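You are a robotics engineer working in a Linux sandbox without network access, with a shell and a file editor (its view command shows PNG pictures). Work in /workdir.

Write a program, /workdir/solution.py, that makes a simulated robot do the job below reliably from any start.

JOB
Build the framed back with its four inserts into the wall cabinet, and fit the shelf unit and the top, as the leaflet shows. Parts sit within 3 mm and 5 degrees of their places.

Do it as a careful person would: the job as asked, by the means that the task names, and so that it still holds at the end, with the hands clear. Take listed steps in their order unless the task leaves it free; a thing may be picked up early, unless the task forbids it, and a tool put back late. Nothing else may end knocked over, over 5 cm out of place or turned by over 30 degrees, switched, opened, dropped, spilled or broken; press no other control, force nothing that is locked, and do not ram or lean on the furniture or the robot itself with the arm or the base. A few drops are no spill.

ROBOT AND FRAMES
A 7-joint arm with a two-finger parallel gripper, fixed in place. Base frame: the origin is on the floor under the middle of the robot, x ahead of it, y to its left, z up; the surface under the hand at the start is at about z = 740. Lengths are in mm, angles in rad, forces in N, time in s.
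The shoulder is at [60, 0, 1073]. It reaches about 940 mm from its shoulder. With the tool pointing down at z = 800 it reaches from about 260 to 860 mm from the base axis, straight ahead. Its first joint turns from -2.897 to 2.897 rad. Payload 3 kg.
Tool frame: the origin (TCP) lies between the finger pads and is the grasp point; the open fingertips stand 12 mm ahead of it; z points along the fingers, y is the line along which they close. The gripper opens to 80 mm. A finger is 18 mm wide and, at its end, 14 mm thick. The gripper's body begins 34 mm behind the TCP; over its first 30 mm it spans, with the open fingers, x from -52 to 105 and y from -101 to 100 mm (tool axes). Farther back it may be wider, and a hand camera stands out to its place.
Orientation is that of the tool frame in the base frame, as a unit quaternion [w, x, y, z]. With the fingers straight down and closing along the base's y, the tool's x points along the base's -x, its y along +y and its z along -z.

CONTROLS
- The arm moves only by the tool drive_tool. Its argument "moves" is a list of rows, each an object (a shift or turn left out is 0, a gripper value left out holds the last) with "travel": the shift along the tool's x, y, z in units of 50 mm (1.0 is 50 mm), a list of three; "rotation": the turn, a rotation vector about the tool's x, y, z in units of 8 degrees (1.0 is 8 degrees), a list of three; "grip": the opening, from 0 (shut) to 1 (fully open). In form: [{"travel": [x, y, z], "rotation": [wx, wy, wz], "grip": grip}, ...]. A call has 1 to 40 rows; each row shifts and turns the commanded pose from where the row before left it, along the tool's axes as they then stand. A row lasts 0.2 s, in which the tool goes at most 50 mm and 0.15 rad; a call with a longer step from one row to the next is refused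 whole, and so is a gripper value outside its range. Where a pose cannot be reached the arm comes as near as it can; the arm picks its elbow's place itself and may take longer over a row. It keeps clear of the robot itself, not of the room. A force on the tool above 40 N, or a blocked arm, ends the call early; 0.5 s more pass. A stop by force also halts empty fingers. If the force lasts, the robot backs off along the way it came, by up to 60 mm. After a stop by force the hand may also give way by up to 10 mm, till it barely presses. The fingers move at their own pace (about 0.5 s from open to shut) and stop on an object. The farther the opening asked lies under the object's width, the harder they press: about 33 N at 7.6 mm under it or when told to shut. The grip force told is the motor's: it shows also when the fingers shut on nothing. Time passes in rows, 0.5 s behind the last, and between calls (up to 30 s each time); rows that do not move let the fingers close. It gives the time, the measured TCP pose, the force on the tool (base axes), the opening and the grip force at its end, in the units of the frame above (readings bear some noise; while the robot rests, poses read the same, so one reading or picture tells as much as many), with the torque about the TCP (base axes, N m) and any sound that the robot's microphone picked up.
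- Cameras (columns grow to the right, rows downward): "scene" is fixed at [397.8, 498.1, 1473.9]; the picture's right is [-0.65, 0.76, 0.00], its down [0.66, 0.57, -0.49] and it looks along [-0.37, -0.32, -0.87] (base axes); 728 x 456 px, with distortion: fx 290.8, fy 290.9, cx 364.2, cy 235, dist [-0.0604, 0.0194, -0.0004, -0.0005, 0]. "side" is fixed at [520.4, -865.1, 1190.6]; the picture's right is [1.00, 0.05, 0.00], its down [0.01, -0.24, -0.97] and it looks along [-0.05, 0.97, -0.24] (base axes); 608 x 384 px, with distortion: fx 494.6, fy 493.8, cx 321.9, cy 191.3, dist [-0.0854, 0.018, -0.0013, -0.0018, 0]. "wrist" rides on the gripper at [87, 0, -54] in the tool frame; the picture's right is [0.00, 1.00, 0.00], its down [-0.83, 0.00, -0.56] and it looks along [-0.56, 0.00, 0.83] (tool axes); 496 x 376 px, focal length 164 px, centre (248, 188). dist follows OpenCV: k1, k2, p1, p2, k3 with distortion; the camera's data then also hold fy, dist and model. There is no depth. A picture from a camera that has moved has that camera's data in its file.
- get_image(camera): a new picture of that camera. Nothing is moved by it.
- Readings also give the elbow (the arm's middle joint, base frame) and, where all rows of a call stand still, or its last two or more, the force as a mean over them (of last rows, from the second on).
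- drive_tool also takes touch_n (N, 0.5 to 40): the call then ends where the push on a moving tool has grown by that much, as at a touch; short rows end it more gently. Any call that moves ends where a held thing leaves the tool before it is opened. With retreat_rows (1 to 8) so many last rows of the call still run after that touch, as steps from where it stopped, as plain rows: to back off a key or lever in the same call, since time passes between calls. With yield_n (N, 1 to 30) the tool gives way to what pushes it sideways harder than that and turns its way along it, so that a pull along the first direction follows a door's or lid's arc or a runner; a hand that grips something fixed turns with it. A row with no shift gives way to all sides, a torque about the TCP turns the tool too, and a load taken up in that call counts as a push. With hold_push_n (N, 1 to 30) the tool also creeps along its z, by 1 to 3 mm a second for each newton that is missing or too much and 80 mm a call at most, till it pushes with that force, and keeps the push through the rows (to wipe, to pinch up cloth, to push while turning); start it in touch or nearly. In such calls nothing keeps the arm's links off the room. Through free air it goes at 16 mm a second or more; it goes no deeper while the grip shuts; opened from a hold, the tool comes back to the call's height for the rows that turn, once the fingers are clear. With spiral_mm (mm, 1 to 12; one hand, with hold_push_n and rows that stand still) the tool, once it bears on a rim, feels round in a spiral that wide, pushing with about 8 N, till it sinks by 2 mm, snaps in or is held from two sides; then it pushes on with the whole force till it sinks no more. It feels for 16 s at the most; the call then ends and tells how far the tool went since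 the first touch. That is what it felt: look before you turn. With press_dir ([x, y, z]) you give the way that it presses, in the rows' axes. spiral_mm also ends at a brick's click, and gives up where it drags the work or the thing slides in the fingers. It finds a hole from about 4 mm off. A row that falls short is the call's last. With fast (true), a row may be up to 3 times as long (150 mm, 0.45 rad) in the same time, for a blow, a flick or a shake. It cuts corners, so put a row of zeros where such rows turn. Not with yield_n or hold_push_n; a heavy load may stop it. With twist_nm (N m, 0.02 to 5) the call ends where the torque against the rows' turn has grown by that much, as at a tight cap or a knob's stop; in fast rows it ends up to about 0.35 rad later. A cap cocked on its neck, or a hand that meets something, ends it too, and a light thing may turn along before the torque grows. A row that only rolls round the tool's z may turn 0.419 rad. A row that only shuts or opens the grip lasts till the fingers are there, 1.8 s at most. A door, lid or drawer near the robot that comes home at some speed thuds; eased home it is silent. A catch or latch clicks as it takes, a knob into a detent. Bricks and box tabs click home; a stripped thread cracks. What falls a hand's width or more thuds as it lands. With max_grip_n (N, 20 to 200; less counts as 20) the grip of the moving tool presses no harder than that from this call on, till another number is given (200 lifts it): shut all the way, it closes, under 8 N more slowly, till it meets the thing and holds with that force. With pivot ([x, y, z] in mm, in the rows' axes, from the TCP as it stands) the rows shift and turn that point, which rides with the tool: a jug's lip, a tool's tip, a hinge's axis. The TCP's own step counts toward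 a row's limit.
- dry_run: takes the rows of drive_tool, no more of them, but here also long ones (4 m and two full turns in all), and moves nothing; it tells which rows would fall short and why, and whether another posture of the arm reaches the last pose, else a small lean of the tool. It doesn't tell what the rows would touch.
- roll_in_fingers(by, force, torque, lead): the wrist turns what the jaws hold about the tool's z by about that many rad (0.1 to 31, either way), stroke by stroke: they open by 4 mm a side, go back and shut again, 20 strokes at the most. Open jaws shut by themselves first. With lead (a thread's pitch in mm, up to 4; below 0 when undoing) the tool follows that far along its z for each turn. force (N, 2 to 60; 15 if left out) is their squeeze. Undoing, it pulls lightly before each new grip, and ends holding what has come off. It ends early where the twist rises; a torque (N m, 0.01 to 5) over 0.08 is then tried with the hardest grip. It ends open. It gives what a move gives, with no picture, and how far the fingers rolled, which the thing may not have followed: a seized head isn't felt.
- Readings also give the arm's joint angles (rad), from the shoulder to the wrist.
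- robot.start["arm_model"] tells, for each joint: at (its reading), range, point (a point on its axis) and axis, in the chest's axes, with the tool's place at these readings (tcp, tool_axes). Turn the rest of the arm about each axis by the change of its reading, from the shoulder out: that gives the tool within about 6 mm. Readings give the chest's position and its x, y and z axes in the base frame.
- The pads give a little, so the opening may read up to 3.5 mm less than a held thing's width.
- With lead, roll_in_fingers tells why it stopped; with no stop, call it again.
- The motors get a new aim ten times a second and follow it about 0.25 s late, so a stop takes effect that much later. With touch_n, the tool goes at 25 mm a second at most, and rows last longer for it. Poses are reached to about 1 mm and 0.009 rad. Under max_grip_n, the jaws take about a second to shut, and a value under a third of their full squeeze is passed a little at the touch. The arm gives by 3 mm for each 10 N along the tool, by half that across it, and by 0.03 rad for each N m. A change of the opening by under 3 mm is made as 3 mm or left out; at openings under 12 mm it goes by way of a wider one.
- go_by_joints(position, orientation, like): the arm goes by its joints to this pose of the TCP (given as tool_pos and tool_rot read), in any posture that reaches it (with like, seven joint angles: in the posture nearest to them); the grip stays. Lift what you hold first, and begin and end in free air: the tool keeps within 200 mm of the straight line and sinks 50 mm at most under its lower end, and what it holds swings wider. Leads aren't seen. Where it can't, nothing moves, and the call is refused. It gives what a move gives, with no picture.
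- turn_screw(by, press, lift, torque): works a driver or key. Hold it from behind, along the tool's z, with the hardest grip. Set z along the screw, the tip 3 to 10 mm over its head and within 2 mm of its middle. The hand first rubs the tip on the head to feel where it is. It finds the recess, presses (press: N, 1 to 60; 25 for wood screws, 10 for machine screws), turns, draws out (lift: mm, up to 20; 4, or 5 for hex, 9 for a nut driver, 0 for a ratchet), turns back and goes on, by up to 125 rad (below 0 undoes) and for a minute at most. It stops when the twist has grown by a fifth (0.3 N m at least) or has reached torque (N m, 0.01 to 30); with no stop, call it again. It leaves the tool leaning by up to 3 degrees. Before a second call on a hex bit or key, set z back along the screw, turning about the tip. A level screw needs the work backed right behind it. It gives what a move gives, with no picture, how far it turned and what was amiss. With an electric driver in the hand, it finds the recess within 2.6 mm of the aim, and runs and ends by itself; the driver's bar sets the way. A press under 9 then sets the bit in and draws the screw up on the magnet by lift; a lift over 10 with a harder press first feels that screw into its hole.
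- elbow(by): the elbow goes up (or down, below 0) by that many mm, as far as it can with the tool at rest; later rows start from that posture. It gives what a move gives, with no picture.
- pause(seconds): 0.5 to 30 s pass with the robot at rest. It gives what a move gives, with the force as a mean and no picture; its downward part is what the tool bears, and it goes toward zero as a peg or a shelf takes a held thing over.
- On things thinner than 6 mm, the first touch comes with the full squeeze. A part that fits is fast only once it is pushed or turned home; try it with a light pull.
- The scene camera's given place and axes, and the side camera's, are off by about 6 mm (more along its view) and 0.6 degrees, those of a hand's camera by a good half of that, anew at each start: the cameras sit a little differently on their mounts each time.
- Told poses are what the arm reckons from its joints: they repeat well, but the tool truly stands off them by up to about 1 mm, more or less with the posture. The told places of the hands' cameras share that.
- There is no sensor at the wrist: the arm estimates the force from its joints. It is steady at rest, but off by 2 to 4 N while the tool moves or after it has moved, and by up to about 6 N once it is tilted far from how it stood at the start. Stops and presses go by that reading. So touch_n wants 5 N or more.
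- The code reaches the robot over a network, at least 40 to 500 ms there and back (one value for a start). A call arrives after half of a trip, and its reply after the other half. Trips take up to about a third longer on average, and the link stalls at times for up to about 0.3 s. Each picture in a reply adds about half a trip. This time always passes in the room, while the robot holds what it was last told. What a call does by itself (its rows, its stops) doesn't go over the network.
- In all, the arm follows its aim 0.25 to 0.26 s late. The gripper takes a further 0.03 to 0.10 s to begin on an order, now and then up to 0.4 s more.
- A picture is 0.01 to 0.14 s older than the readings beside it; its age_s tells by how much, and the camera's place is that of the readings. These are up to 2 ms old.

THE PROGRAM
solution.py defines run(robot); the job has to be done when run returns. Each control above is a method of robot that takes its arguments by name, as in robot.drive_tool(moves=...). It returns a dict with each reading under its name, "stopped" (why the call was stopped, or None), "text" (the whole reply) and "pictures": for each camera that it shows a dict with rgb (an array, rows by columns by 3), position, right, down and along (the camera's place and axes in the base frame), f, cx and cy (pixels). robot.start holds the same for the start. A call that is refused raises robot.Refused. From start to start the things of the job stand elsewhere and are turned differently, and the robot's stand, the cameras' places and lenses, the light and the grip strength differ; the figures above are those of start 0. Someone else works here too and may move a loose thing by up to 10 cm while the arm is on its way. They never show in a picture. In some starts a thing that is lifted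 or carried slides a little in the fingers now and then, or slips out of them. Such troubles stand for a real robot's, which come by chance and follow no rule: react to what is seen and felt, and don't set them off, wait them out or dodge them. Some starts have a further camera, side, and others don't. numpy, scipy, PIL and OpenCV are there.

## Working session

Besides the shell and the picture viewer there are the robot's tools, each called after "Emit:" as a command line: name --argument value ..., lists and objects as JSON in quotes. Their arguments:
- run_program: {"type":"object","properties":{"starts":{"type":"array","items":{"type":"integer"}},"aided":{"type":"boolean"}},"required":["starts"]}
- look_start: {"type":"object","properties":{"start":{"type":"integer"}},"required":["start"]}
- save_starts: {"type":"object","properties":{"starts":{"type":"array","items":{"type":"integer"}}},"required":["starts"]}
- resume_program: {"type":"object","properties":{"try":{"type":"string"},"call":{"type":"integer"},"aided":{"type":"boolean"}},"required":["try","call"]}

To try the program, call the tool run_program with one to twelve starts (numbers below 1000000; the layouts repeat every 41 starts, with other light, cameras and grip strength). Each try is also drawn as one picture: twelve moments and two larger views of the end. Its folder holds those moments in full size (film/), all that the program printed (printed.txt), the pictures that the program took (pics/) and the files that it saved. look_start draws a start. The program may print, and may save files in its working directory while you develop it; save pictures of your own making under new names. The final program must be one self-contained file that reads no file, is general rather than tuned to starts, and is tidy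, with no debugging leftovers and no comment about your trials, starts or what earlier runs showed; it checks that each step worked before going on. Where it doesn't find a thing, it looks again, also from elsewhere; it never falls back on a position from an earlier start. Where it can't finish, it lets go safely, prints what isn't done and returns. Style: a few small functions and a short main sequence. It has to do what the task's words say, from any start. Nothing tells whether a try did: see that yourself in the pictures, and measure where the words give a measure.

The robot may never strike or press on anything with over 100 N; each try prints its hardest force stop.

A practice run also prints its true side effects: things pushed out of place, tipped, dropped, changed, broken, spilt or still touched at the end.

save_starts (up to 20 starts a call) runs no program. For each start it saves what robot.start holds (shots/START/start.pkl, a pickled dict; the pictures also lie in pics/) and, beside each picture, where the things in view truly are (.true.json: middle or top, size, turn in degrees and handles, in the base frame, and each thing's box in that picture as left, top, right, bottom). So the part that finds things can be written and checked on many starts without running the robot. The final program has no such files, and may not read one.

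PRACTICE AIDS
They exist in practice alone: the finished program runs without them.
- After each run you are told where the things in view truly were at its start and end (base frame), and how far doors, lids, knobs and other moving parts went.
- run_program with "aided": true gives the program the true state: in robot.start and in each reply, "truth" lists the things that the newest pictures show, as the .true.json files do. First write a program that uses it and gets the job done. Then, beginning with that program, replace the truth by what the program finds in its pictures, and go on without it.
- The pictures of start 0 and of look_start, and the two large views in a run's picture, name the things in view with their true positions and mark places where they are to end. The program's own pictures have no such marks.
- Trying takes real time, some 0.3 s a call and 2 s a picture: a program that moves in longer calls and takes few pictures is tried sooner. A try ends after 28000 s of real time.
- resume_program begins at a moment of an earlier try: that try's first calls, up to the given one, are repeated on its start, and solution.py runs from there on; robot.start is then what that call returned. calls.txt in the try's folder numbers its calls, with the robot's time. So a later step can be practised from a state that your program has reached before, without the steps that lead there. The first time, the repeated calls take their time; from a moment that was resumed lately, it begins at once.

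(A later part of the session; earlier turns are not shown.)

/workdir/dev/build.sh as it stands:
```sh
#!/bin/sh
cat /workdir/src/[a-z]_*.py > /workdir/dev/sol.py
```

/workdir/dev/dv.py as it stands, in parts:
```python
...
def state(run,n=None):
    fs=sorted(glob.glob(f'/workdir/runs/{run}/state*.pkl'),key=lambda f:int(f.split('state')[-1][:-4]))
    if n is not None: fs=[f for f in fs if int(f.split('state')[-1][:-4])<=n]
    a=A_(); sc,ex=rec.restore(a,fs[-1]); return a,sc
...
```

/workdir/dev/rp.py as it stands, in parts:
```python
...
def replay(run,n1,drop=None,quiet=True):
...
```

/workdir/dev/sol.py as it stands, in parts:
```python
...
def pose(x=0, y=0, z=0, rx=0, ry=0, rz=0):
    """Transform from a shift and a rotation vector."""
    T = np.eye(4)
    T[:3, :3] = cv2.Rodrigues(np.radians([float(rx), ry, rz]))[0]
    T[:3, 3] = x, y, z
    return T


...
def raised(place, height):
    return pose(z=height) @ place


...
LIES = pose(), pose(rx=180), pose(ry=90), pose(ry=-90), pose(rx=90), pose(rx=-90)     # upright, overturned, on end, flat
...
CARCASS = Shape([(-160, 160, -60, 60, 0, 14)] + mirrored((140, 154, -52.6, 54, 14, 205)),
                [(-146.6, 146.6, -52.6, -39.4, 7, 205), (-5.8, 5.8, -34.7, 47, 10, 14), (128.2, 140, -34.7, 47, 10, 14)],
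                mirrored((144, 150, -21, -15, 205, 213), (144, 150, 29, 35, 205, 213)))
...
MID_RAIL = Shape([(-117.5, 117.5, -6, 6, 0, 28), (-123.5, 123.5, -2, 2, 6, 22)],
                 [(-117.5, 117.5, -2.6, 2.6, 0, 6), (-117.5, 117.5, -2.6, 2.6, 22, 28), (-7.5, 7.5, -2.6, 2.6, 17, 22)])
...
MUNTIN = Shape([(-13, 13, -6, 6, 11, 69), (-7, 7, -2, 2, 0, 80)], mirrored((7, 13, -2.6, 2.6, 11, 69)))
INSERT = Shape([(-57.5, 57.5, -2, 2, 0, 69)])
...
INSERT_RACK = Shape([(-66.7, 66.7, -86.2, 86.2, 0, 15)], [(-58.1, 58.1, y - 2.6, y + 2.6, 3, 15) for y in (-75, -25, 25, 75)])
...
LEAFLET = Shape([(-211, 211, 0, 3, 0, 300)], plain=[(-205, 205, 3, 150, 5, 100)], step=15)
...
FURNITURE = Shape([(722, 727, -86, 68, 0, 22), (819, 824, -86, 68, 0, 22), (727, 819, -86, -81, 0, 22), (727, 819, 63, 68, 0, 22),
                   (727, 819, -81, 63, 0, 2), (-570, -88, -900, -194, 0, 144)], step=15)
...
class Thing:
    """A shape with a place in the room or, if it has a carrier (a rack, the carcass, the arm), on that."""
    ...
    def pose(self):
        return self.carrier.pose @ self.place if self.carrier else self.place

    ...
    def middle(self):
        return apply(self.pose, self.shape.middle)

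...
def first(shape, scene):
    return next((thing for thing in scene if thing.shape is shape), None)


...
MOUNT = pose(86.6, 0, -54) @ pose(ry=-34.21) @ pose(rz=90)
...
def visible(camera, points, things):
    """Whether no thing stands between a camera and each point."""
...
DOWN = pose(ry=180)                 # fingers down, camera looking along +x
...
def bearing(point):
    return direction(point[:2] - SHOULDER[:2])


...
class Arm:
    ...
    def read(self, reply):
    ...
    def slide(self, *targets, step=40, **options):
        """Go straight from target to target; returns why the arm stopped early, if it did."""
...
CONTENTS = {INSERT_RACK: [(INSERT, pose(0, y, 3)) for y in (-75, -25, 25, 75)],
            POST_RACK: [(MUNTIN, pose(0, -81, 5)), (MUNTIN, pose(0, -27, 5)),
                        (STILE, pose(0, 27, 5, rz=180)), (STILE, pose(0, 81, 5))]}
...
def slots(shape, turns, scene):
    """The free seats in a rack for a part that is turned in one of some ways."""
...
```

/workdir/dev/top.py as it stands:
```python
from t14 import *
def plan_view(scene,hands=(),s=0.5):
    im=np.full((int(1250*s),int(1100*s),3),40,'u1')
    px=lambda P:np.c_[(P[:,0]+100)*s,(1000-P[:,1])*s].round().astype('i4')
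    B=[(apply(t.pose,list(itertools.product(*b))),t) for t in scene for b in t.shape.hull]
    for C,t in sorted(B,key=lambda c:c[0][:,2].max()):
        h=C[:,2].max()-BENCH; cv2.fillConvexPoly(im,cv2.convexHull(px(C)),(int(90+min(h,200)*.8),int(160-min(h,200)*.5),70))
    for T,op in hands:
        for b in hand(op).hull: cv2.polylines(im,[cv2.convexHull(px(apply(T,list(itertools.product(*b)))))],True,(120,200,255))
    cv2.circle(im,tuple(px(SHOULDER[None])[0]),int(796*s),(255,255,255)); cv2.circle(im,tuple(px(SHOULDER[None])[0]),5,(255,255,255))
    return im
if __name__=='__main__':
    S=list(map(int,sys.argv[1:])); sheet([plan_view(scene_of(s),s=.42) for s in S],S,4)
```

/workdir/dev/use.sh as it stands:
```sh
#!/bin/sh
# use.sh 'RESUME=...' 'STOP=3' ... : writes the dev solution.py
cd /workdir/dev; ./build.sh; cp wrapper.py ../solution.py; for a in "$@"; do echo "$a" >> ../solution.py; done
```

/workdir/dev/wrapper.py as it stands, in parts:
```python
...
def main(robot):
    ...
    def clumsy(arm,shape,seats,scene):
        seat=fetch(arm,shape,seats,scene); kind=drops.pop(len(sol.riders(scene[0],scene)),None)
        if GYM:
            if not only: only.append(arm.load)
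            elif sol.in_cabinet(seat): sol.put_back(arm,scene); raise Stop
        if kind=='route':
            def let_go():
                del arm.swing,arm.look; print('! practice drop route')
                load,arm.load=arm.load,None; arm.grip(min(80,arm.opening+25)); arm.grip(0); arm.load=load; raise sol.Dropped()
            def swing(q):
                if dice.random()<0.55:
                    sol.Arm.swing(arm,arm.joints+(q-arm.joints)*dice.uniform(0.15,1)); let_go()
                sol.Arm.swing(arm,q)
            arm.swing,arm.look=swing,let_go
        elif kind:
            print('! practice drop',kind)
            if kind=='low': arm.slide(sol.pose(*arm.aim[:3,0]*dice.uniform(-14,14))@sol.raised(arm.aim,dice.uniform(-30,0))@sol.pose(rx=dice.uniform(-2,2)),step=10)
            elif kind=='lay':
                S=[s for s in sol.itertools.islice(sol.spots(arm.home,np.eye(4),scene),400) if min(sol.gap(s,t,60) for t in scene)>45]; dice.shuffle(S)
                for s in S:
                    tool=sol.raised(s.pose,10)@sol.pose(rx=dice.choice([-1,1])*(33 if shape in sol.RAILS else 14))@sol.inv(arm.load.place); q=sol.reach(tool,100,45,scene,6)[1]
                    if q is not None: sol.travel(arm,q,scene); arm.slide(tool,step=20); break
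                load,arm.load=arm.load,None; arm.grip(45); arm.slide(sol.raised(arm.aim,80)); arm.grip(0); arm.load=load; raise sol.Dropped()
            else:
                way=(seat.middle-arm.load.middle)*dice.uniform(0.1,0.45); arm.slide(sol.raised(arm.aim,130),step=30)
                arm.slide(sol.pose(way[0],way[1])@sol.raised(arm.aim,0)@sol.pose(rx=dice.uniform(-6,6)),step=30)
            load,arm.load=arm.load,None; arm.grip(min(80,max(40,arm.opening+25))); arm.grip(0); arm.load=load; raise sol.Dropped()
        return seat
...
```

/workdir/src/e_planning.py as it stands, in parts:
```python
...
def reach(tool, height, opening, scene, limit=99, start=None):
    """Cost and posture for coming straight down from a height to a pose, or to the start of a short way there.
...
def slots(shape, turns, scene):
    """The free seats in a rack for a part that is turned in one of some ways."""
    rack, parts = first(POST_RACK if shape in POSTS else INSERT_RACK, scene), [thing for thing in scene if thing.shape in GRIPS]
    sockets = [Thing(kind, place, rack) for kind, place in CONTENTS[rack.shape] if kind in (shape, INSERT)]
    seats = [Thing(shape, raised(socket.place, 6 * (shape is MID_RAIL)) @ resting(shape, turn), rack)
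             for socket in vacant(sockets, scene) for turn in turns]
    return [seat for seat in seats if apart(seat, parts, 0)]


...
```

View /workdir/tmp/a.png

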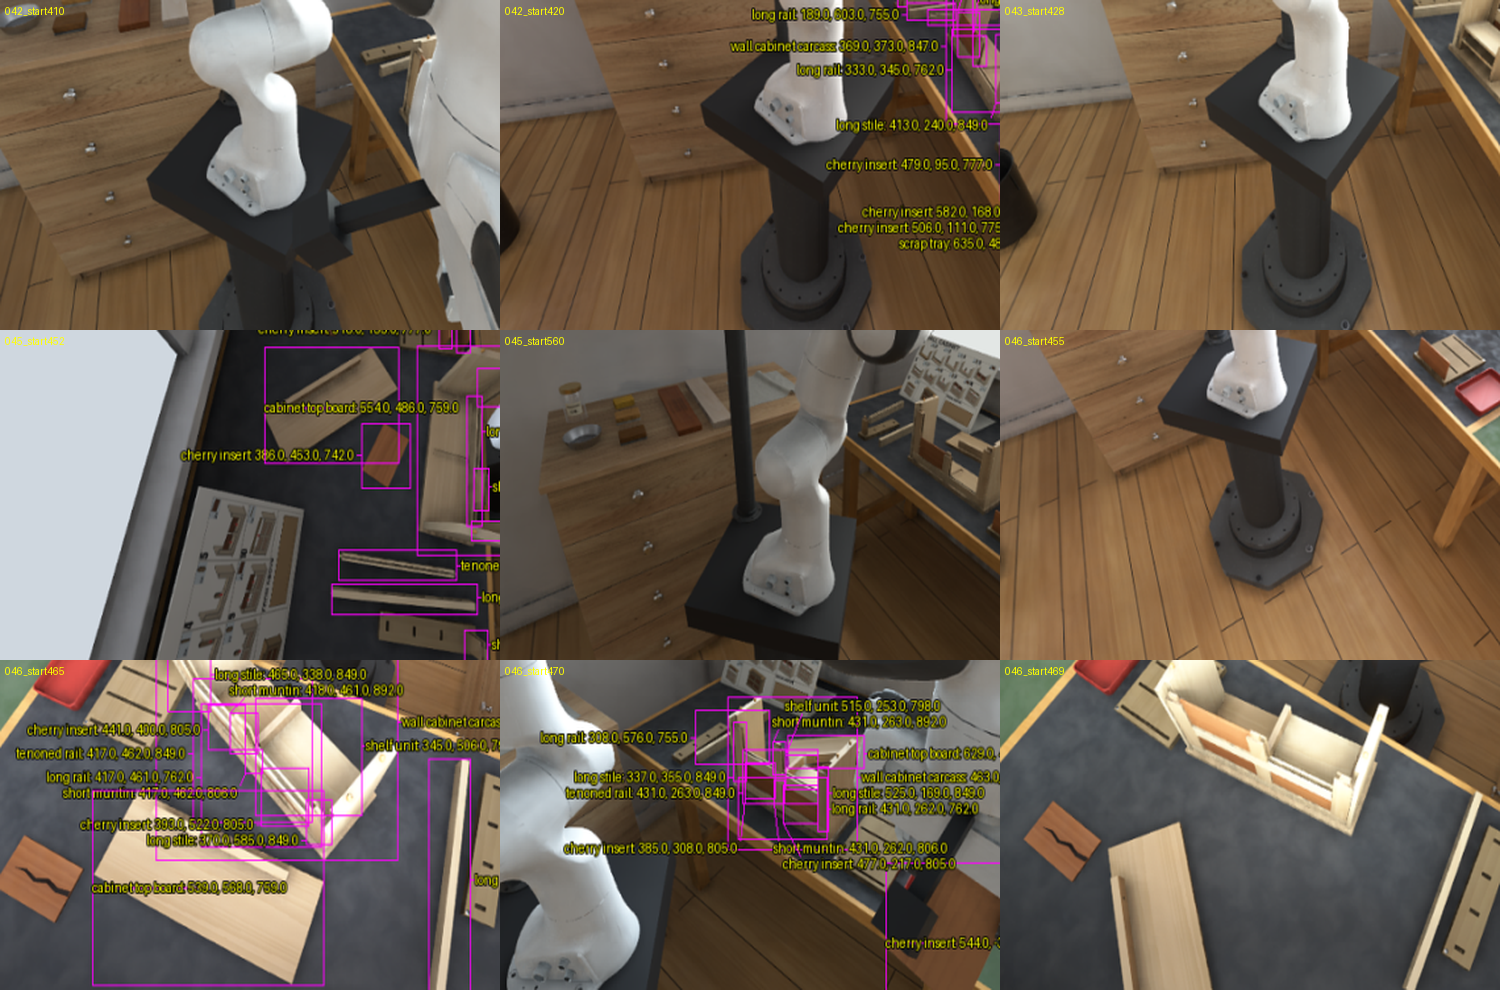

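```bash
cd /workdir/dev && cat > t141.py <<'E'
from rp import *
arm,sc=replay('052_start512',730,quiet=False)
arm,sc=replay('052_start512',860,quiet=False)
print([ (s.middle.round()) for s in slots(INSERT,(pose(),pose(rz=180)),sc)], [s.middle.round() for s in slots(MUNTIN,LIES[:2],sc)], [s.middle.round() for s in slots(MID_RAIL,LIES[2:4],sc)])
E
python3 t141.py 2>&1 | grep -E "^!|diverg|rror|^\[|File" | cut -c1-400; python3 - <<'E'
s=open('/workdir/dev/wrapper.py').read()
s=s.replace("""            elif kind=='lay':""","""            elif kind=='high': arm.slide(sol.pose(*arm.aim[:3,0]*dice.uniform(-12,12))@sol.raised(arm.aim,dice.uniform(-20,130)),step=30)
            elif kind=='lay':""") if "'high'" not in s else s
open('/workdir/dev/wrapper.py','w').write(s)
E
cd ..; dev/use.sh 'DROPS=lambda s:{4:"high",5:"high",9:"high",10:"high"}' 'STOP=11'; tail -2 solution.py
```

```text
! found again insert [  0.32  -1.44   1.05   0.24  13.03 179.49] [0.   0.14 0.99]
replay diverges at 804 drive_tool go_by_joints
[] [] []
DROPS=lambda s:{4:"high",5:"high",9:"high",10:"high"}
STOP=11
```

```bash
cd /workdir && sed -i 's/if apart(seat, parts, 0)\]/if apart(seat, parts, 0.5)]/' src/e_planning.py && dev/build.sh && cd dev && cat > t141.py <<'E'
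from rp import *
a,sc=state('052_start512',900)
print([ (s.middle.round()) for s in slots(INSERT,(pose(),pose(rz=180)),sc)], [s.middle.round() for s in slots(MUNTIN,LIES[:2],sc)], [s.middle.round() for s in slots(MID_RAIL,LIES[2:4],sc)])
# how many of the four close views exist for each slot
class Arm0: opening=28
for run in ('052_start512','052_start517','052_start510','052_start513','052_start516','052_start521','052_start509'):
    a,sc=state(run,300); rack=first(INSERT_RACK,sc); out=[]
    for _,pl in CONTENTS[INSERT_RACK]:
        t=Thing(INSERT,pl,rack); s=''
        for h in bearing(t.middle)+np.arange(0,360,90):
            c='-'
            for k,height in enumerate((100,170,250)):
                tool=pose(*t.middle,rz=h)@pose(-70,0,height)@DOWN
                if visible(tool@MOUNT,t.middle+[(0,0,10)],[x for x in sc if x.shape in (CARCASS,LEAFLET,FURNITURE)])[0] and reach(tool,0,28,sc,3)[1] is not None: c=str(k); break
            s+=c
        out.append(s)
    print(run,out)
E
python3 t141.py 2>&1 | cut -c1-600
```

```text
[array([729., 133., 778.]), array([729., 133., 778.]), array([694.,  98., 778.]), array([694.,  98., 778.]), array([658.,  62., 778.]), array([658.,  62., 778.])] [array([219., 504., 785.]), array([219., 504., 785.]), array([257., 543., 785.]), array([257., 543., 785.])] [array([729., 133., 873.]), array([729., 133., 873.]), array([694.,  98., 873.]), array([694.,  98., 873.]), array([658.,  63., 873.]), array([658.,  63., 873.])]
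052_start512 ['1001', '1001', '1001', '0001']
052_start517 ['1001', '1001', '1001', '1001']
052_start510 ['1001', '1001', '1002', '0002']
052_start513 ['1001', '1001', '1001', '0001']
052_start516 ['1001', '1001', '1002', '1002']
052_start521 ['1002', '0002', '0000', '0000']
052_start509 ['0001', '1001', '1001', '1001']
```

```bash
cd /workdir && dev/use.sh 'DROPS=lambda s:{4:"high",5:"high",9:"high",10:"high"}' 'STOP=11'; cp -r src bak/src_run053; tail -2 solution.py
```

```text
DROPS=lambda s:{4:"high",5:"high",9:"high",10:"high"}
STOP=11
```

Emit:
run_program --starts '[522,523,524,525,526,527,528,529,530,531,533,534]'

```text
start 522: the program ran to its end; ended at 1482 s after 882 calls; force stops 0; side effects: none; picture: runs/053_start522/film.png
truly, at the start (base frame, mm): wall cabinet carcass middle [517.0, 371.0, 847.0], turned 138.0 degrees; long rail middle [401.0, 522.0, 755.0], turned 44.0 degrees; long rail middle [321.0, 576.0, 755.0], turned 48.0 degrees; tenoned rail middle [374.0, 565.0, 754.0], turned 43.0 degrees; long stile middle [260.0, 617.0, 828.0], turned 135.0 degrees; short muntin middle [184.0, 540.0, 785.0], turned -45.0 degrees; long stile middle [298.0, 655.0, 828.0], turned -45.0 degrees; short muntin middle [222.0, 578.0, 785.0], turned -45.0 degrees; cherry insert middle [730.0, 204.0, 777.0], turned -45.0 degrees; cherry insert middle [694.0, 168.0, 777.0], turned -45.0 degrees; cherry insert middle [659.0, 133.0, 777.0], turned -45.0 degrees; cherry insert middle [624.0, 98.0, 777.0], turned -45.0 degrees; shelf unit middle [816.0, 250.0, 788.0], turned -139.0 degrees; cabinet top board middle [653.0, 471.0, 759.0], turned -41.0 degrees
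truly, at the end (base frame, mm): wall cabinet carcass middle [518.0, 370.0, 847.0], turned 138.0 degrees; long rail middle [549.0, 405.0, 762.0], turned 138.0 degrees; long rail middle [321.0, 576.0, 755.0], turned 48.0 degrees; tenoned rail middle [549.0, 404.0, 849.0], turned -42.0 degrees; long stile middle [647.0, 316.0, 849.0], turned -42.0 degrees; short muntin middle [549.0, 404.0, 892.0], turned 139.0 degrees; long stile middle [451.0, 493.0, 849.0], turned 137.0 degrees; short muntin middle [549.0, 405.0, 806.0], turned 138.0 degrees; cherry insert middle [597.0, 361.0, 805.0], turned 138.0 degrees; cherry insert middle [500.0, 448.0, 805.0], turned -42.0 degrees; cherry insert middle [597.0, 361.0, 891.0], turned -42.0 degrees; cherry insert middle [501.0, 448.0, 891.0], turned 138.0 degrees; shelf unit middle [464.0, 411.0, 798.0], turned 138.0 degrees; cabinet top board middle [676.0, 497.0, 759.0], turned -16.0 degrees
-0.01 -6.67 -0.25] [ 0.12 -0.    0.99]
! practice drop high
! dropped insert at [667.01 124.61 916.8 ] home [659.08 132.68 777.  ]
! found again insert [-5.13  0.36  8.03 -7.43  5.43 -0.26] [-0.09 -0.13  0.99]
! measured insert [ -6.43   0.31   6.07  10.44  11.66 178.83] [0.11 0.13 0.98]
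! practice drop high
! dropped insert at [626.24  94.64 870.05] home [623.72  97.42 777.75]
! found again insert [  -9.96    0.44    6.78   -5.23    0.05 -179.39] [ 0.06 -0.    1.  ]
! measured insert [-10.09   0.14   5.59  10.24   0.25 179.61] [0.12 0.   0.99]
! stopped
real 2108 s, waiting 1657 s, 882 calls

start 523: the program ran to its end; ended at 878 s after 483 calls; force stops 0; side effects: none; picture: runs/053_start523/film.png
truly, at the start (base frame, mm): wall cabinet carcass middle [384.0, 394.0, 847.0], turned -41.0 degrees; long rail middle [294.0, 584.0, 755.0], turned 41.0 degrees; long rail middle [206.0, 638.0, 755.0], turned 49.0 degrees; tenoned rail middle [234.0, 593.0, 754.0], turned 49.0 degrees; long stile middle [154.0, 652.0, 828.0], turned 135.0 degrees; short muntin middle [78.0, 576.0, 785.0], turned -45.0 degrees; long stile middle [192.0, 690.0, 828.0], turned -45.0 degrees; short muntin middle [116.0, 614.0, 785.0], turned -45.0 degrees; cherry insert middle [624.0, 239.0, 777.0], turned -45.0 degrees; cherry insert middle [588.0, 204.0, 777.0], turned -45.0 degrees; cherry insert middle [553.0, 168.0, 777.0], turned -45.0 degrees; cherry insert middle [518.0, 133.0, 777.0], turned -45.0 degrees; shelf unit middle [695.0, 303.0, 788.0], turned 98.0 degrees; cabinet top board middle [528.0, 513.0, 759.0], turned -45.0 degrees
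truly, at the end (base frame, mm): wall cabinet carcass middle [383.0, 394.0, 847.0], turned -42.0 degrees; long rail middle [352.0, 360.0, 762.0], turned -41.0 degrees; long rail middle [206.0, 638.0, 755.0], turned 49.0 degrees; tenoned rail middle [234.0, 593.0, 754.0], turned 49.0 degrees; long stile middle [253.0, 447.0, 849.0], turned 139.0 degrees; short muntin middle [78.0, 576.0, 785.0], turned -45.0 degrees; long stile middle [452.0, 272.0, 849.0], turned -42.0 degrees; short muntin middle [353.0, 360.0, 806.0], turned -42.0 degrees; cherry insert middle [598.0, 313.0, 751.0], turned -46.0 degrees; cherry insert middle [588.0, 204.0, 777.0], turned -45.0 degrees; cherry insert middle [553.0, 168.0, 777.0], turned -45.0 degrees; cherry insert middle [518.0, 133.0, 777.0], turned -45.0 degrees; shelf unit middle [847.0, 201.0, 788.0], turned 76.0 degrees; cabinet top board middle [552.0, 544.0, 759.0], turned -44.0 degrees; split insert middle [778.0, 393.0, 742.0], turned -45.0 degrees; scrap tray middle [670.0, 83.0, 751.0], turned -45.0 degrees
e drop high
! dropped insert at [632.11 231.54 994.37] home [624.22 239.35 776.37]
! found again insert [-63.25  67.61  13.68  89.32 -10.15 -10.45] [-0.  1.  0.]
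! measured insert [-63.43  67.73  13.66  89.25 -10.05 -10.37] [-0.  1.  0.]
! found again insert [   1.4     5.35   66.85    1.08 -175.42   23.21] [-0.    0.97 -0.26]
! measured insert [   1.39    3.51   66.79    1.07 -175.51   22.16] [-0.    0.97 -0.25]
Not done, as the insert cannot be picked up. Still to fit: insert, insert, middle rail, shelf unit, muntin, insert, insert, top rail, top.
! end
real 1207 s, waiting 891 s, 483 calls

start 524: the program ran to its end; ended at 1514 s after 972 calls; force stops 0; side effects: none; picture: runs/053_start524/film.png
truly, at the start (base frame, mm): wall cabinet carcass middle [259.0, 401.0, 847.0], turned -48.0 degrees; long rail middle [-33.0, 503.0, 755.0], turned 136.0 degrees; long rail middle [176.0, 606.0, 755.0], turned 45.0 degrees; tenoned rail middle [82.0, 619.0, 754.0], turned 35.0 degrees; long stile middle [13.0, 652.0, 828.0], turned 135.0 degrees; short muntin middle [-64.0, 576.0, 785.0], turned -45.0 degrees; long stile middle [51.0, 690.0, 828.0], turned -45.0 degrees; short muntin middle [-25.0, 614.0, 785.0], turned -45.0 degrees; cherry insert middle [482.0, 239.0, 777.0], turned -45.0 degrees; cherry insert middle [447.0, 204.0, 777.0], turned -45.0 degrees; cherry insert middle [412.0, 168.0, 777.0], turned -45.0 degrees; cherry insert middle [376.0, 133.0, 777.0], turned -45.0 degrees; shelf unit middle [653.0, 387.0, 788.0], turned 73.0 degrees; cabinet top board middle [395.0, 507.0, 759.0], turned -39.0 degrees; scrap tray middle [529.0, 83.0, 751.0], turned -45.0 degrees
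truly, at the end (base frame, mm): wall cabinet carcass middle [259.0, 402.0, 847.0], turned -48.0 degrees; long rail middle [225.0, 371.0, 762.0], turned 132.0 degrees; long rail middle [176.0, 606.0, 755.0], turned 45.0 degrees; tenoned rail middle [226.0, 372.0, 849.0], turned -48.0 degrees; long stile middle [313.0, 273.0, 849.0], turned -50.0 degrees; short muntin middle [226.0, 371.0, 892.0], turned -48.0 degrees; long stile middle [137.0, 470.0, 849.0], turned 135.0 degrees; short muntin middle [225.0, 372.0, 806.0], turned -48.0 degrees; cherry insert middle [182.0, 420.0, 805.0], turned -48.0 degrees; cherry insert middle [269.0, 322.0, 805.0], turned 132.0 degrees; cherry insert middle [452.0, 209.0, 800.0], turned 45.0 degrees; cherry insert middle [181.0, 421.0, 891.0], turned -48.0 degrees; shelf unit middle [309.0, 356.0, 798.0], turned -48.0 degrees; cabinet top board middle [417.0, 535.0, 759.0], turned -39.0 degrees
 0.24 -171.71] [-0.99  0.14  0.  ]
! examined [ 0.72 -0.45 -0.19  0.08  0.02 -0.48] [-0.16  0.87 -0.19]
! stood up insert 0
! practice drop high
! dropped insert at [414.84 164.56 930.05] home [411.64 168.38 778.35]
! found again insert [-35.87  80.96  13.24  89.88   2.87   2.79] [-0.  1.  0.]
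! measured insert [-35.68  80.62  13.97  89.87   2.64   2.64] [0. 1. 0.]
! practice drop high
! dropped insert at [418.33 227.13 934.75] home [421.5  223.87 757.15]
! stood up insert 3
Not done, as the insert is not found. Still to fit: insert, top rail, top.
! end
real 2014 s, waiting 1613 s, 972 calls

start 525: the program ran to its end; ended at 2274 s after 1249 calls; force stops 0; side effects: none; picture: runs/053_start525/film.png
truly, at the start (base frame, mm): 
truly, at the end (base frame, mm): 
se
! found again insert [   0.14    0.41   91.52    0.14 -179.84    0.72] [-0.    1.   -0.01]
! measured insert [   0.26   -0.49   91.32   -0.2  -179.85    0.15] [ 0.  1. -0.]
! practice drop high
! dropped insert at [723.18 265.43 907.59] home [722.82 266.06 741.29]
! stood up insert 2
! found again insert [  1.84   8.43  68.2  179.58  -9.74  -2.7 ] [-0.99  0.11  0.03]
! measured insert [   0.06    6.79   69.8  -179.34   12.31    0.18] [-0.99  0.14  0.  ]
! examined [-0.25 -0.2  -0.27  0.25  0.12  0.28] [ 0.37  0.13 -0.27]
! stood up insert 0
! stopped
real 2722 s, waiting 2248 s, 1249 calls

start 526: the program ran to its end; ended at 1850 s after 1102 calls; force stops 0; side effects: none; picture: runs/053_start526/film.png
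truly, at the start (base frame, mm): 
truly, at the end (base frame, mm): 
   -0.41] [0. 1. 0.]
! dropped insert at [571.21 123.23 966.08] home [452.06 161.26 742.56]
! found again insert [   3.96  -22.98 -114.27   24.57  -55.73   67.81] [-0.  1.  0.]
! measured insert [   2.91  -22.57 -113.62   24.63  -55.75   67.86] [-0.  1. -0.]
! stood up insert 3
! found again insert [  -0.72    8.34    1.6    -2.24    0.06 -173.88] [-0.99  0.11  0.03]
! measured insert [  -0.07    6.66    0.21   -0.09    0.06 -172.25] [-0.99  0.14  0.  ]
! examined [  0.45  -0.52   0.03   0.09  -0.51 179.7 ] [0.17 0.85 0.03]
! stood up insert 0
! stopped
real 2374 s, waiting 1909 s, 1102 calls

start 527: the program ran to its end; ended at 1291 s after 777 calls; force stops 0; side effects: wc insert3 on the floor; picture: runs/053_start527/film.png
truly, at the start (base frame, mm): wall cabinet carcass middle [541.0, 327.0, 847.0], turned -39.0 degrees; long rail middle [445.0, 531.0, 755.0], turned 43.0 degrees; long rail middle [370.0, 585.0, 755.0], turned 51.0 degrees; tenoned rail middle [445.0, 597.0, 754.0], turned 45.0 degrees; long stile middle [331.0, 617.0, 828.0], turned 135.0 degrees; short muntin middle [255.0, 540.0, 785.0], turned -45.0 degrees; long stile middle [369.0, 655.0, 828.0], turned -45.0 degrees; short muntin middle [293.0, 578.0, 785.0], turned -45.0 degrees; cherry insert middle [800.0, 204.0, 777.0], turned -45.0 degrees; cherry insert middle [765.0, 168.0, 777.0], turned -45.0 degrees; cherry insert middle [730.0, 133.0, 777.0], turned -45.0 degrees; cherry insert middle [694.0, 98.0, 777.0], turned -45.0 degrees; shelf unit middle [913.0, 233.0, 788.0], turned -80.0 degrees; cabinet top board middle [779.0, 529.0, 759.0], turned 174.0 degrees; cotton rag middle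 [-180.0, 576.0, 883.0], its own corners [[-177.0, 397.0, 881.0], [-7.0, 569.0, 882.0], [-185.0, 753.0, 881.0], [-360.0, 580.0, 882.0]], 96% lying open
truly, at the end (base frame, mm): wall cabinet carcass middle [542.0, 326.0, 847.0], turned -39.0 degrees; long rail middle [514.0, 291.0, 762.0], turned 141.0 degrees; long rail middle [370.0, 585.0, 755.0], turned 51.0 degrees; tenoned rail middle [514.0, 291.0, 849.0], turned 141.0 degrees; long stile middle [617.0, 208.0, 849.0], turned -41.0 degrees; short muntin middle [513.0, 291.0, 892.0], turned -39.0 degrees; long stile middle [410.0, 374.0, 849.0], turned 142.0 degrees; short muntin middle [514.0, 291.0, 806.0], turned -39.0 degrees; cherry insert middle [463.0, 332.0, 805.0], turned 141.0 degrees; cherry insert middle [564.0, 251.0, 805.0], turned 141.0 degrees; cherry insert middle [463.0, 332.0, 891.0], turned -39.0 degrees; cherry insert middle [382.0, -357.0, 2.0], turned 108.0 degrees; shelf unit middle [599.0, 289.0, 798.0], turned -39.0 degrees; cabinet top board middle [805.0, 456.0, 759.0], turned -161.0 degrees
 -0.37   7.35 -13.05 -11.46 178.82] [-0.14 -0.13  0.98]
! measured insert [ 29.67  -0.26   8.08 -12.85 -12.05 178.64] [-0.14 -0.13  0.98]
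! practice drop high
! dropped insert at [727.91 135.01 940.07] home [729.54 133.14 777.47]
! found again insert [24.41 -0.33  7.37  0.05 -7.62 -0.05] [0.13 0.   0.99]
! measured insert [ 24.01  -0.44   7.36 -12.1   -0.08 179.4 ] [-0.13 -0.    0.99]
! practice drop high
! dropped insert at [701.45  90.96 972.75] home [694.06  98.07 777.45]
Not done, as the insert is not found. Still to fit: insert, top rail, top.
! end
real 1850 s, waiting 1454 s, 777 calls

start 528: the program ran to its end; ended at 2338 s after 1362 calls; force stops 0; side effects: none; picture: runs/053_start528/film.png
truly, at the start (base frame, mm): 
truly, at the end (base frame, mm): 
   -2.71    3.71    5.14   -4.02 -179.7 ] [-0.06  0.05  1.  ]
! measured insert [ 13.69  -0.15   6.51 -11.23  -0.05 179.2 ] [-0.12  0.    0.99]
! practice drop high
! dropped insert at [556.69 165.99 914.92] home [553.28 168.38 778.82]
! found again insert [-29.04 -24.63  -1.47  90.06   0.16   0.16] [-0.  1. -0.]
! measured insert [-29.02 -24.77  -1.3   90.04   0.1    0.16] [0. 1. 0.]
! stood up insert 2
! withdraw
! put back
! withdraw
! stood up insert 2
! examined [ 0.54  1.69 -0.39 -0.1   0.02  0.14] [-1.63 -0.84 -0.39]
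! stood up insert 0
! stopped
real 2887 s, waiting 2394 s, 1362 calls

start 529: the program ran to its end; ended at 1566 s after 829 calls; force stops 0; side effects: none; picture: runs/053_start529/film.png
truly, at the start (base frame, mm): wall cabinet carcass middle [378.0, 381.0, 847.0], turned -103.0 degrees; long rail middle [452.0, 778.0, 755.0], turned -164.0 degrees; long rail middle [462.0, 633.0, 755.0], turned -2.0 degrees; tenoned rail middle [424.0, 581.0, 754.0], turned 3.0 degrees; long stile middle [420.0, 702.0, 828.0], turned 90.0 degrees; short muntin middle [312.0, 702.0, 785.0], turned -90.0 degrees; long stile middle [474.0, 702.0, 828.0], turned -90.0 degrees; short muntin middle [366.0, 702.0, 785.0], turned -90.0 degrees; cherry insert middle [460.0, 78.0, 777.0], turned -90.0 degrees; cherry insert middle [410.0, 78.0, 777.0], turned -90.0 degrees; cherry insert middle [360.0, 78.0, 777.0], turned -90.0 degrees; cherry insert middle [310.0, 78.0, 777.0], turned -90.0 degrees; shelf unit middle [564.0, 63.0, 788.0], turned -86.0 degrees; cabinet top board middle [597.0, 338.0, 759.0], turned -91.0 degrees
truly, at the end (base frame, mm): wall cabinet carcass middle [379.0, 380.0, 847.0], turned -103.0 degrees; long rail middle [334.0, 391.0, 762.0], turned 77.0 degrees; long rail middle [491.0, 471.0, 755.0], turned 87.0 degrees; tenoned rail middle [334.0, 391.0, 849.0], turned -103.0 degrees; long stile middle [364.0, 520.0, 849.0], turned 79.0 degrees; short muntin middle [334.0, 391.0, 892.0], turned -103.0 degrees; long stile middle [304.0, 262.0, 849.0], turned -105.0 degrees; short muntin middle [334.0, 391.0, 806.0], turned -102.0 degrees; cherry insert middle [481.0, 52.0, 754.0], turned -86.0 degrees; cherry insert middle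 [349.0, 455.0, 805.0], turned -103.0 degrees; cherry insert middle [319.0, 328.0, 805.0], turned -103.0 degrees; cherry insert middle [306.0, 79.0, 777.0], turned -90.0 degrees; shelf unit middle [370.0, 313.0, 798.0], turned -103.0 degrees; cabinet top board middle [597.0, 338.0, 759.0], turned -91.0 degrees; scrap tray middle [383.0, -65.0, 751.0], turned -90.0 degrees; split insert middle [678.0, 78.0, 742.0], turned -90.0 degrees
"/workdir/dev/sol.py", line 441, in slope
    level = cv2.GaussianBlur(level, (0, 0), 0.7)
cv2.error: OpenCV(4.12.0) :-1: error: (-5:Bad argument) in function 'GaussianBlur'
> Overload resolution failed:
>  - src is not a numpy array, neither a scalar
>  - Expected Ptr<cv::UMat> for argument 'src'


01   2.62   4.46] [ 0.03  0.95 -0.32]
! measured insert [-29.1   11.09  21.24 108.3    2.8    4.06] [ 0.02  0.95 -0.31]
! practice drop high
! dropped insert at [360.36  89.18 885.92] home [360.59  78.15 776.86]
! found again insert [ -29.42  -20.17   15.37    0.49 -127.16 -127.3 ] [-0.  1.  0.]
! measured insert [-29.49 -20.45  14.23  -1.03 126.61 127.32] [-0.01  1.    0.01]
! stood up insert 3
! examined [-8.04 -0.34  6.18 -0.83  7.24  0.12] [0.13 3.71 5.89]
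! stood up insert 0
! dropped middle rail at [353.72 578.7  791.09] home [354.03 578.89 754.39]
real 2216 s, waiting 1656 s, 829 calls

start 530: the program ran to its end; ended at 1696 s after 1105 calls; force stops 0; side effects: none; picture: runs/053_start530/film.png
truly, at the start (base frame, mm): 
truly, at the end (base frame, mm): 
p insert 2
! found again insert [  1.38   8.26  -0.41   0.02   0.02 173.43] [ 0.99  0.11 -0.  ]
! measured insert [  0.34   7.67  68.66 179.04 -11.59   0.19] [-0.99  0.13 -0.  ]
! examined [   9.36   -1.02    5.68   10.62    0.35 -179.5 ] [-2.93  4.55  5.45]
! stood up insert 0
! practice drop high
! dropped insert at [551.97  27.71 883.47] home [552.93  27.17 776.37]
! found again insert [  20.48    0.71    7.58   11.19   12.38 -179.18] [-0.12 -0.13  0.98]
! measured insert [  20.44    1.13    7.47   11.9    12.66 -179.  ] [-0.13 -0.14  0.98]
! stopped
real 2296 s, waiting 1841 s, 1105 calls

start 531: the program ran to its end; ended at 1771 s after 1119 calls; force stops 0; side effects: none; picture: runs/053_start531/film.png
truly, at the start (base frame, mm): wall cabinet carcass middle [465.0, 335.0, 847.0], turned -43.0 degrees; long rail middle [356.0, 497.0, 755.0], turned 45.0 degrees; long rail middle [298.0, 544.0, 755.0], turned 46.0 degrees; tenoned rail middle [324.0, 529.0, 754.0], turned 45.0 degrees; long stile middle [225.0, 581.0, 828.0], turned 135.0 degrees; short muntin middle [148.0, 505.0, 785.0], turned -45.0 degrees; long stile middle [263.0, 619.0, 828.0], turned -45.0 degrees; short muntin middle [187.0, 543.0, 785.0], turned -45.0 degrees; cherry insert middle [694.0, 168.0, 777.0], turned -45.0 degrees; cherry insert middle [659.0, 133.0, 777.0], turned -45.0 degrees; cherry insert middle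 [624.0, 98.0, 777.0], turned -45.0 degrees; cherry insert middle [588.0, 62.0, 777.0], turned -45.0 degrees; shelf unit middle [775.0, 216.0, 788.0], turned -24.0 degrees; cabinet top board middle [662.0, 499.0, 759.0], turned -125.0 degrees
truly, at the end (base frame, mm): wall cabinet carcass middle [466.0, 335.0, 847.0], turned -43.0 degrees; long rail middle [435.0, 301.0, 762.0], turned -43.0 degrees; long rail middle [298.0, 544.0, 755.0], turned 46.0 degrees; tenoned rail middle [435.0, 302.0, 849.0], turned -43.0 degrees; long stile middle [338.0, 391.0, 849.0], turned 138.0 degrees; short muntin middle [435.0, 302.0, 892.0], turned -43.0 degrees; long stile middle [532.0, 211.0, 849.0], turned -45.0 degrees; short muntin middle [435.0, 301.0, 806.0], turned -43.0 degrees; cherry insert middle [388.0, 346.0, 891.0], turned -43.0 degrees; cherry insert middle [387.0, 346.0, 805.0], turned -43.0 degrees; cherry insert middle [483.0, 257.0, 805.0], turned 137.0 degrees; cherry insert middle [482.0, 258.0, 891.0], turned 137.0 degrees; shelf unit middle [519.0, 293.0, 798.0], turned -43.0 degrees; cabinet top board middle [662.0, 499.0, 759.0], turned -125.0 degrees; split insert middle [849.0, 322.0, 742.0], turned -45.0 degrees
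.99  0.1   0.04]
! measured insert [   0.34    6.66   -0.32    1.4     0.12 -172.07] [-0.99  0.14 -0.02]
! examined [  10.99   -0.56    6.17   10.27    0.82 -179.59] [-4.38  5.59  5.96]
! stood up insert 0
! practice drop high
! dropped insert at [593.6   56.71 976.01] home [588.82  61.92 777.41]
! found again insert [48.66 -0.76 13.58 90.05  0.75  0.75] [0. 1. 0.]
! measured insert [48.23 -0.55 13.59 89.97  0.55  0.7 ] [0. 1. 0.]
! stood up insert 2
! examined [ 10.89   0.31   6.59 -10.39  -0.9  179.68] [-4.86  4.91  6.37]
! stood up insert 0
! stopped
real 2361 s, waiting 1881 s, 1119 calls

start 533: the program ran to its end; ended at 1684 s after 1043 calls; force stops 0; side effects: none; picture: runs/053_start533/film.png
truly, at the start (base frame, mm): 
truly, at the end (base frame, mm): 
 measured insert [20.3  45.58 20.28 97.85 -0.86 -0.53] [0. 1. 0.]
! found again insert [-0.19 -0.33 -0.63  0.03  0.34 -0.03] [0. 1. 0.]
! measured insert [   0.24   -0.05   69.64    0.09 -179.74    1.1 ] [-0.    1.   -0.01]
! found again insert [ 0.4   0.75  0.4  -6.47 -0.28  0.03] [ 0.01 -0.11  0.99]
! measured insert [ 0.6  -1.38  0.35 -8.25 -0.07  0.1 ] [ 0.   -0.14  0.99]
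! practice drop high
! dropped insert at [547.4   32.4  903.42] home [552.61  26.9  776.91]
Not done, as the insert is not found. Still to fit: insert, insert, top rail, top.
! end
real 2192 s, waiting 1754 s, 1043 calls

start 534: the program ran to its end; ended at 1955 s after 1167 calls; force stops 0; side effects: none; picture: runs/053_start534/film.png
truly, at the start (base frame, mm): wall cabinet carcass middle [329.0, 315.0, 847.0], turned -38.0 degrees; long rail middle [286.0, 548.0, 755.0], turned 48.0 degrees; long rail middle [172.0, 603.0, 755.0], turned 48.0 degrees; tenoned rail middle [219.0, 574.0, 754.0], turned 45.0 degrees; long stile middle [119.0, 617.0, 828.0], turned 135.0 degrees; short muntin middle [42.0, 540.0, 785.0], turned -45.0 degrees; long stile middle [157.0, 655.0, 828.0], turned -45.0 degrees; short muntin middle [81.0, 578.0, 785.0], turned -45.0 degrees; cherry insert middle [588.0, 204.0, 777.0], turned -45.0 degrees; cherry insert middle [553.0, 168.0, 777.0], turned -45.0 degrees; cherry insert middle [518.0, 133.0, 777.0], turned -45.0 degrees; cherry insert middle [482.0, 98.0, 777.0], turned -45.0 degrees; shelf unit middle [733.0, 236.0, 788.0], turned 13.0 degrees; cabinet top board middle [554.0, 486.0, 759.0], turned 83.0 degrees
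truly, at the end (base frame, mm): wall cabinet carcass middle [327.0, 315.0, 847.0], turned -39.0 degrees; long rail middle [299.0, 279.0, 762.0], turned -39.0 degrees; long rail middle [172.0, 603.0, 755.0], turned 48.0 degrees; tenoned rail middle [299.0, 279.0, 849.0], turned -39.0 degrees; long stile middle [402.0, 197.0, 849.0], turned -39.0 degrees; short muntin middle [299.0, 280.0, 892.0], turned 142.0 degrees; long stile middle [195.0, 362.0, 849.0], turned 143.0 degrees; short muntin middle [299.0, 280.0, 806.0], turned -39.0 degrees; cherry insert middle [248.0, 320.0, 805.0], turned 141.0 degrees; cherry insert middle [349.0, 239.0, 805.0], turned 141.0 degrees; cherry insert middle [247.0, 321.0, 891.0], turned -39.0 degrees; cherry insert middle [349.0, 239.0, 891.0], turned 141.0 degrees; shelf unit middle [383.0, 278.0, 798.0], turned -39.0 degrees; cabinet top board middle [554.0, 486.0, 759.0], turned 83.0 degrees
easured insert [   0.01    6.23   -0.23    0.42   -0.01 -172.31] [-0.99  0.14 -0.  ]
! examined [ -1.93   1.32  -0.6    0.14 -11.78 179.48] [ 3.58  0.93 -0.9 ]
! stood up insert 0
! withdraw
! put back
! examined [-0.33 -0.41 -0.22  0.94 -0.11  0.3 ] [-0.97 -0.42 -0.22]
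! stood up insert 0
! practice drop high
! dropped insert at [489.52  91.21 879.02] home [483.06  98.35 776.12]
! found again insert [-17.09  -0.17   6.2   11.14  -0.53 179.24] [ 0.12 -0.    0.99]
! measured insert [-16.97  -0.14   6.46  11.42  -0.72 179.34] [ 0.13 -0.    0.99]
! stopped
real 2595 s, waiting 2106 s, 1167 calls
```

```bash
cd /workdir; grep -E "File|Error" runs/053_start529/printed.txt | cut -c1-100 | tail -12; tail -32 runs/053_start529/log.txt | grep -vE "File|^    [a-z]|\^" | tr -s ' ' | cut -c1-170; grep -nE "^!|STEP|hold|shift|fit 0" runs/053_start529/log.txt | sed -n '/STEP 9/,$p' | tr -s ' ' | cut -c1-150
```

```text
cv2.error: OpenCV(4.12.0) :-1: error: (-5:Bad argument) in function 'GaussianBlur'
> Overload resolution failed:
> - src is not a numpy array, neither a scalar
> - Expected Ptr<cv::UMat> for argument 'src'

real 2216 s, waiting 1656 s, 829 calls
1134:STEP 9 insert
1135: hold insert 12.0 [ 15. 0. -58. 0. 24. 0.] [0. 0. 0. 0. 0. 0.]
1144: far fit 0.22 [ 0.52 0.27 0.27 -0. 0.03 -0.01]
1161: print('STEP',n,sol.NAMES[shape]); install(arm,shape,seats,scene)
1168: if seize(arm, part, hold, scene):
```

```bash
cd /workdir && grep -nE "^!|STEP|hold|shift|fit 0|gripped|stopped" runs/053_start523/log.txt | sed -n '/STEP 4/,$p' | tr -s ' ' | cut -c1-190; echo; grep -nvE "go_by|travel|drive|crack" runs/053_start524/log.txt | tail -62 | tr -s ' ' | cut -c1-120
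```

```text
363:STEP 4 insert
364: hold insert 14.3 [ 15. 0. -58. 0. 0. 0.] [0. 0. 0. 0. 0. 0.]
377: far fit 0.85 [-0.21 0.2 0.05 0.11 -0. 0.07]
380: near fit 0.80 [-0.04 -0.14 0.19 0.1 -0.01 0.02]
383: gripped 4.2 [0.46 0.21 0.02 0.16 0.09 0.03]
386:! practice drop high
390:! dropped insert at [632.11 231.54 994.37] home [624.22 239.35 776.37]
429:! found again insert [-63.25 67.61 13.68 89.32 -10.15 -10.45] [-0. 1. 0.]
483:! measured insert [-63.43 67.73 13.66 89.25 -10.05 -10.37] [-0. 1. 0.]
484: shift shelf unit 0.0 [ 67. 0. -88. -0. 0. -90.] [0. 0. 0. 0. 0. 0.] [-69.96 -69.8 -0.08 0.24 0.01 -25. ] 50
496: far fit 0.78 [-0.62 0.06 -0.35 0.1 0.11 -0.14]
499: near fit 0.84 [ 0.13 0.26 -0.38 0.08 0.04 0.03]
502: gripped 10.0 [ 0.81 -0.56 0.34 0.07 0.05 -0.23]
508: shift top 0.0 [ -0. -46. -28. 0. 0. 0.] [0. 0. 0. 0. 0. 0.] [-0.02 -0.09 0.7 -0.29 0.05 -0. ] 50
522: far fit 0.94 [ 0.58 -0.24 -0.07 -0.07 0.01 0.04]
525: near fit 0.92 [-0.12 -0.18 -0.26 -0.16 -0.03 0.01]
528: gripped 12.0 [ 0.19 0.07 -0.58 0.08 -0.19 -0.03]
534: shift top 0.0 [ -0. -46. -28. 0. 0. 0.] [0. 0. 0. 0. 0. 0.] [ 0.01 -0.07 -1.97 -0.19 -0.02 0. ] 0.5
541: far fit 0.54 [ 5.92 0.49 -2.1 -0.21 -0.08 0.13]
544: near fit 0.53 [ 1.41 0.54 -1.2 -0.29 -0.07 -0.28]
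547: gripped 12.0 [ 0.24 0.22 -0.49 -0.29 -0.12 -0.26]
553: shift top 0.0 [ -0. -46. -28. 0. 0. 0.] [0. 0. 0. 0. 0. 0.] [-0.04 0.01 0.8 0.02 0.14 0. ] 0.5
560: far fit 0.95 [-4.39 5.75 0.2 0.06 0.09 1.98]
563: near fit 0.91 [ 0.06 -0.03 -0.06 0.01 0.02 0.01]
566: gripped 12.0 [ 0.96 0.77 0.19 0.03 -0.34 0.03]
572: shift top 0.0 [ -0. -46. -28. 0. 0. 0.] [0. 0. 0. 0. 0. 0.] [ 0.04 -0.03 0.54 -0.09 -0.13 0. ] 50
579: far fit 0.94 [ 0.04 -0.06 0.05 -0.05 -0.13 0.01]
582: near fit 0.91 [ 0.08 -0.07 -0.15 -0.02 -0.05 -0. ]
585: gripped 12.0 [ 0.36 -0.27 0.15 -0.07 -0.16 0. ]
591: shift top 0.0 [ -0. -46. -28. 0. 0. 0.] [0. 0. 0. 0. 0. 0.] [ 0.03 -0.05 0.53 -0.15 -0.1 0. ] 50
598: far fit 0.93 [ 0.01 -0.48 -0.13 -0.04 -0.07 -0.04]
601: near fit 0.91 [ 0.03 0.05 -0.01 -0.08 -0.06 -0.05]
604: gripped 12.0 [ 0.63 0.02 -0.4 -0.07 0.07 -0.09]
610: shift top 0.0 [ -0. -46. -28. 0. 0. 0.] [0. 0. 0. 0. 0. 0.] [-0.04 -0.05 0.78 -0.15 0.13 -0. ] 50
617: far fit 0.92 [-0.18 -0.49 -0.07 0.02 0.1 -0.08]
620: near fit 0.91 [-0.18 -0.08 -0.02 -0.09 0.02 0. ]
623: gripped 12.0 [ 0.14 -0.18 -0.13 -0.07 -0.05 -0.07]
629: shift top 0.0 [ -0. -46. -28. 0. 0. 0.] [0. 0. 0. 0. 0. 0.] [ 0.03 34.97 0.78 -0.11 -0.09 0. ] 0.5
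636: far fit 0.94 [ 0.21 -0.34 0.35 -0.04 -0.11 -0.07]
639: near fit 0.91 [ 0.05 -0.01 -0.27 -0.03 -0.03 -0.01]
642: gripped 12.0 [ 0.7 0.03 -0.09 0.04 0.05 -0.08]
662:! found again insert [ 1.4 5.35 66.85 1.08 -175.42 23.21] [-0. 0.97 -0.26]
689:! measured insert [ 1.39 3.51 66.79 1.07 -175.51 22.16] [-0. 0.97 -0.25]
693:! end

1369: insert 4 0.73 0.1 [663. 409. 743.] [-0. 1. 0.01]
1371: insert 4 0.72 0.12 [664. 410. 742.] [-0. 1. -0.]
1373: insert 4 0.71 0.07 [662. 408. 745.] [ 0.01 1. -0.01]
1375: insert 4 0.71 0.07 [662. 409. 744.] [ 0. 1. -0.01]
1377: insert 4 0.71 0.07 [663. 409. 744.] [ 0. 1. -0.01]
1379: insert 4 0.68 0.04 [662. 409. 744.] [-0. 1. 0.01]
1381: insert 4 0.66 -0.37 [655. 402. 756.] [0. 1. 0.]
1383: insert 4 0.64 -0.0 [662. 409. 744.] [ 0.01 1. -0.01]
1385: insert 4 0.59 -0.54 [650. 398. 764.] [-0. 1. -0.]
1387: insert 4 0.32 0.52 [462. 230. 742.] [-0. 1. 0.]
1389: insert 4 0.28 0.4 [460. 229. 755.] [-0. 1. -0.]
1391: insert 4 0.21 0.21 [458. 227. 763.] [0. 1. 0.]
1397: #949 picture
1401: #953 picture
1405: #957 picture
1406: watch [('carcass', 0.74), ('top rail', 0.96), ('top', 0.88)]
1408: insert 4 0.75 0.14 [663. 409. 744.] [ 0. 1. -0.01]
1410: insert 5 0.74 0.13 [663. 409. 744.] [ 0. -1. 0.01]
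1412: insert 5 0.73 0.13 [663. 409. 744.] [ 0. -1. 0.01]
1414: insert 4 0.73 0.13 [663. 409. 744.] [-0. 1. 0.]
1416: insert 4 0.72 0.12 [663. 409. 744.] [ 0. 1. -0.01]
1418: insert 4 0.72 0.12 [663. 409. 744.] [-0. 1. 0.]
1420: insert 5 0.71 0.11 [663. 409. 744.] [ 0. -1. 0.01]
1422: insert 5 0.71 0.11 [663. 409. 744.] [ 0. -1. 0.01]
1424: insert 4 0.71 0.1 [663. 409. 744.] [-0. 1. 0.]
1426: insert 4 0.69 0.12 [663. 409. 743.] [-0. 1. 0.]
1428: insert 4 0.63 -0.2 [656. 403. 754.] [-0. 1. 0.]
1430: insert 4 0.63 0.03 [663. 409. 744.] [ 0. 1. -0.01]
1432: insert 4 0.57 -0.59 [649. 398. 763.] [0. 1. 0.]
1434: insert 4 0.31 0.7 [462. 230. 742.] [ 0. 1. -0.]
1436: insert 4 0.29 0.37 [460. 229. 755.] [-0. 1. -0.]
1438: insert 4 0.23 0.25 [458. 227. 763.] [0. 1. 0.]
1444: #963 picture
1448: #967 picture
1452: #971 picture
1453: watch [('carcass', 0.74), ('top rail', 0.95), ('top', 0.89)]
1455: insert 4 0.68 0.09 [663. 409. 744.] [-0. 1. 0.]
1457: insert 4 0.68 0.09 [663. 409. 744.] [-0. 1. 0.]
1459: insert 5 0.66 0.07 [663. 409. 744.] [ 0. -1. 0.01]
1461: insert 4 0.65 0.09 [663. 409. 743.] [-0. 1. 0.]
1463: insert 5 0.65 0.06 [663. 409. 744.] [ 0. -1. 0.01]
1465: insert 5 0.64 0.05 [663. 409. 744.] [-0. -1. -0.01]
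1467: insert 4 0.62 0.03 [663. 409. 744.] [-0. 1. 0.]
1469: insert 4 0.62 0.03 [663. 409. 744.] [-0. 1. 0.]
1471: insert 4 0.62 0.02 [663. 409. 744.] [ 0. 1. -0.01]
1473: insert 4 0.6 0.01 [663. 409. 744.] [-0. 1. 0.]
1475: insert 4 0.59 -0.16 [657. 404. 752.] [ 0. 1. -0.]
1477: insert 4 0.57 -0.02 [663. 409. 744.] [ 0. 1. -0.01]
1479: insert 4 0.54 -0.61 [648. 398. 763.] [ 0. 1. -0.]
1481: insert 4 0.26 -0.15 [460. 229. 755.] [-0. 1. -0.]
1483: insert 4 0.25 0.62 [1112. -276. 764.] [-0. 1. -0.]
1485: insert 4 0.23 0.42 [475. 217. 742.] [-0. 1. 0.]
1487: insert 4 0.23 0.28 [458. 227. 762.] [0. 1. 0.]
1489: insert 4 0.19 0.01 [1137. -300. 743.] [0. 1. 0.]
1491: insert 4 -0.02 -0.16 [565. 109. 755.] [-0. 1. -0.]
1493: insert 4 -0.03 0.01 [570. 107. 742.] [0. 1. 0.]
1495: insert 4 -0.04 0.14 [506. 51. 754.] [-0. 1. -0.]
1497: insert 4 -0.04 0.28 [510. 47. 742.] [-0. 1. -0.]
1499:Not done, as the insert is not found. Still to fit: insert, top rail, top.
1500:== state 972
1501:! end
1502:real 2014 s, waiting 1613 s, 972 calls
```

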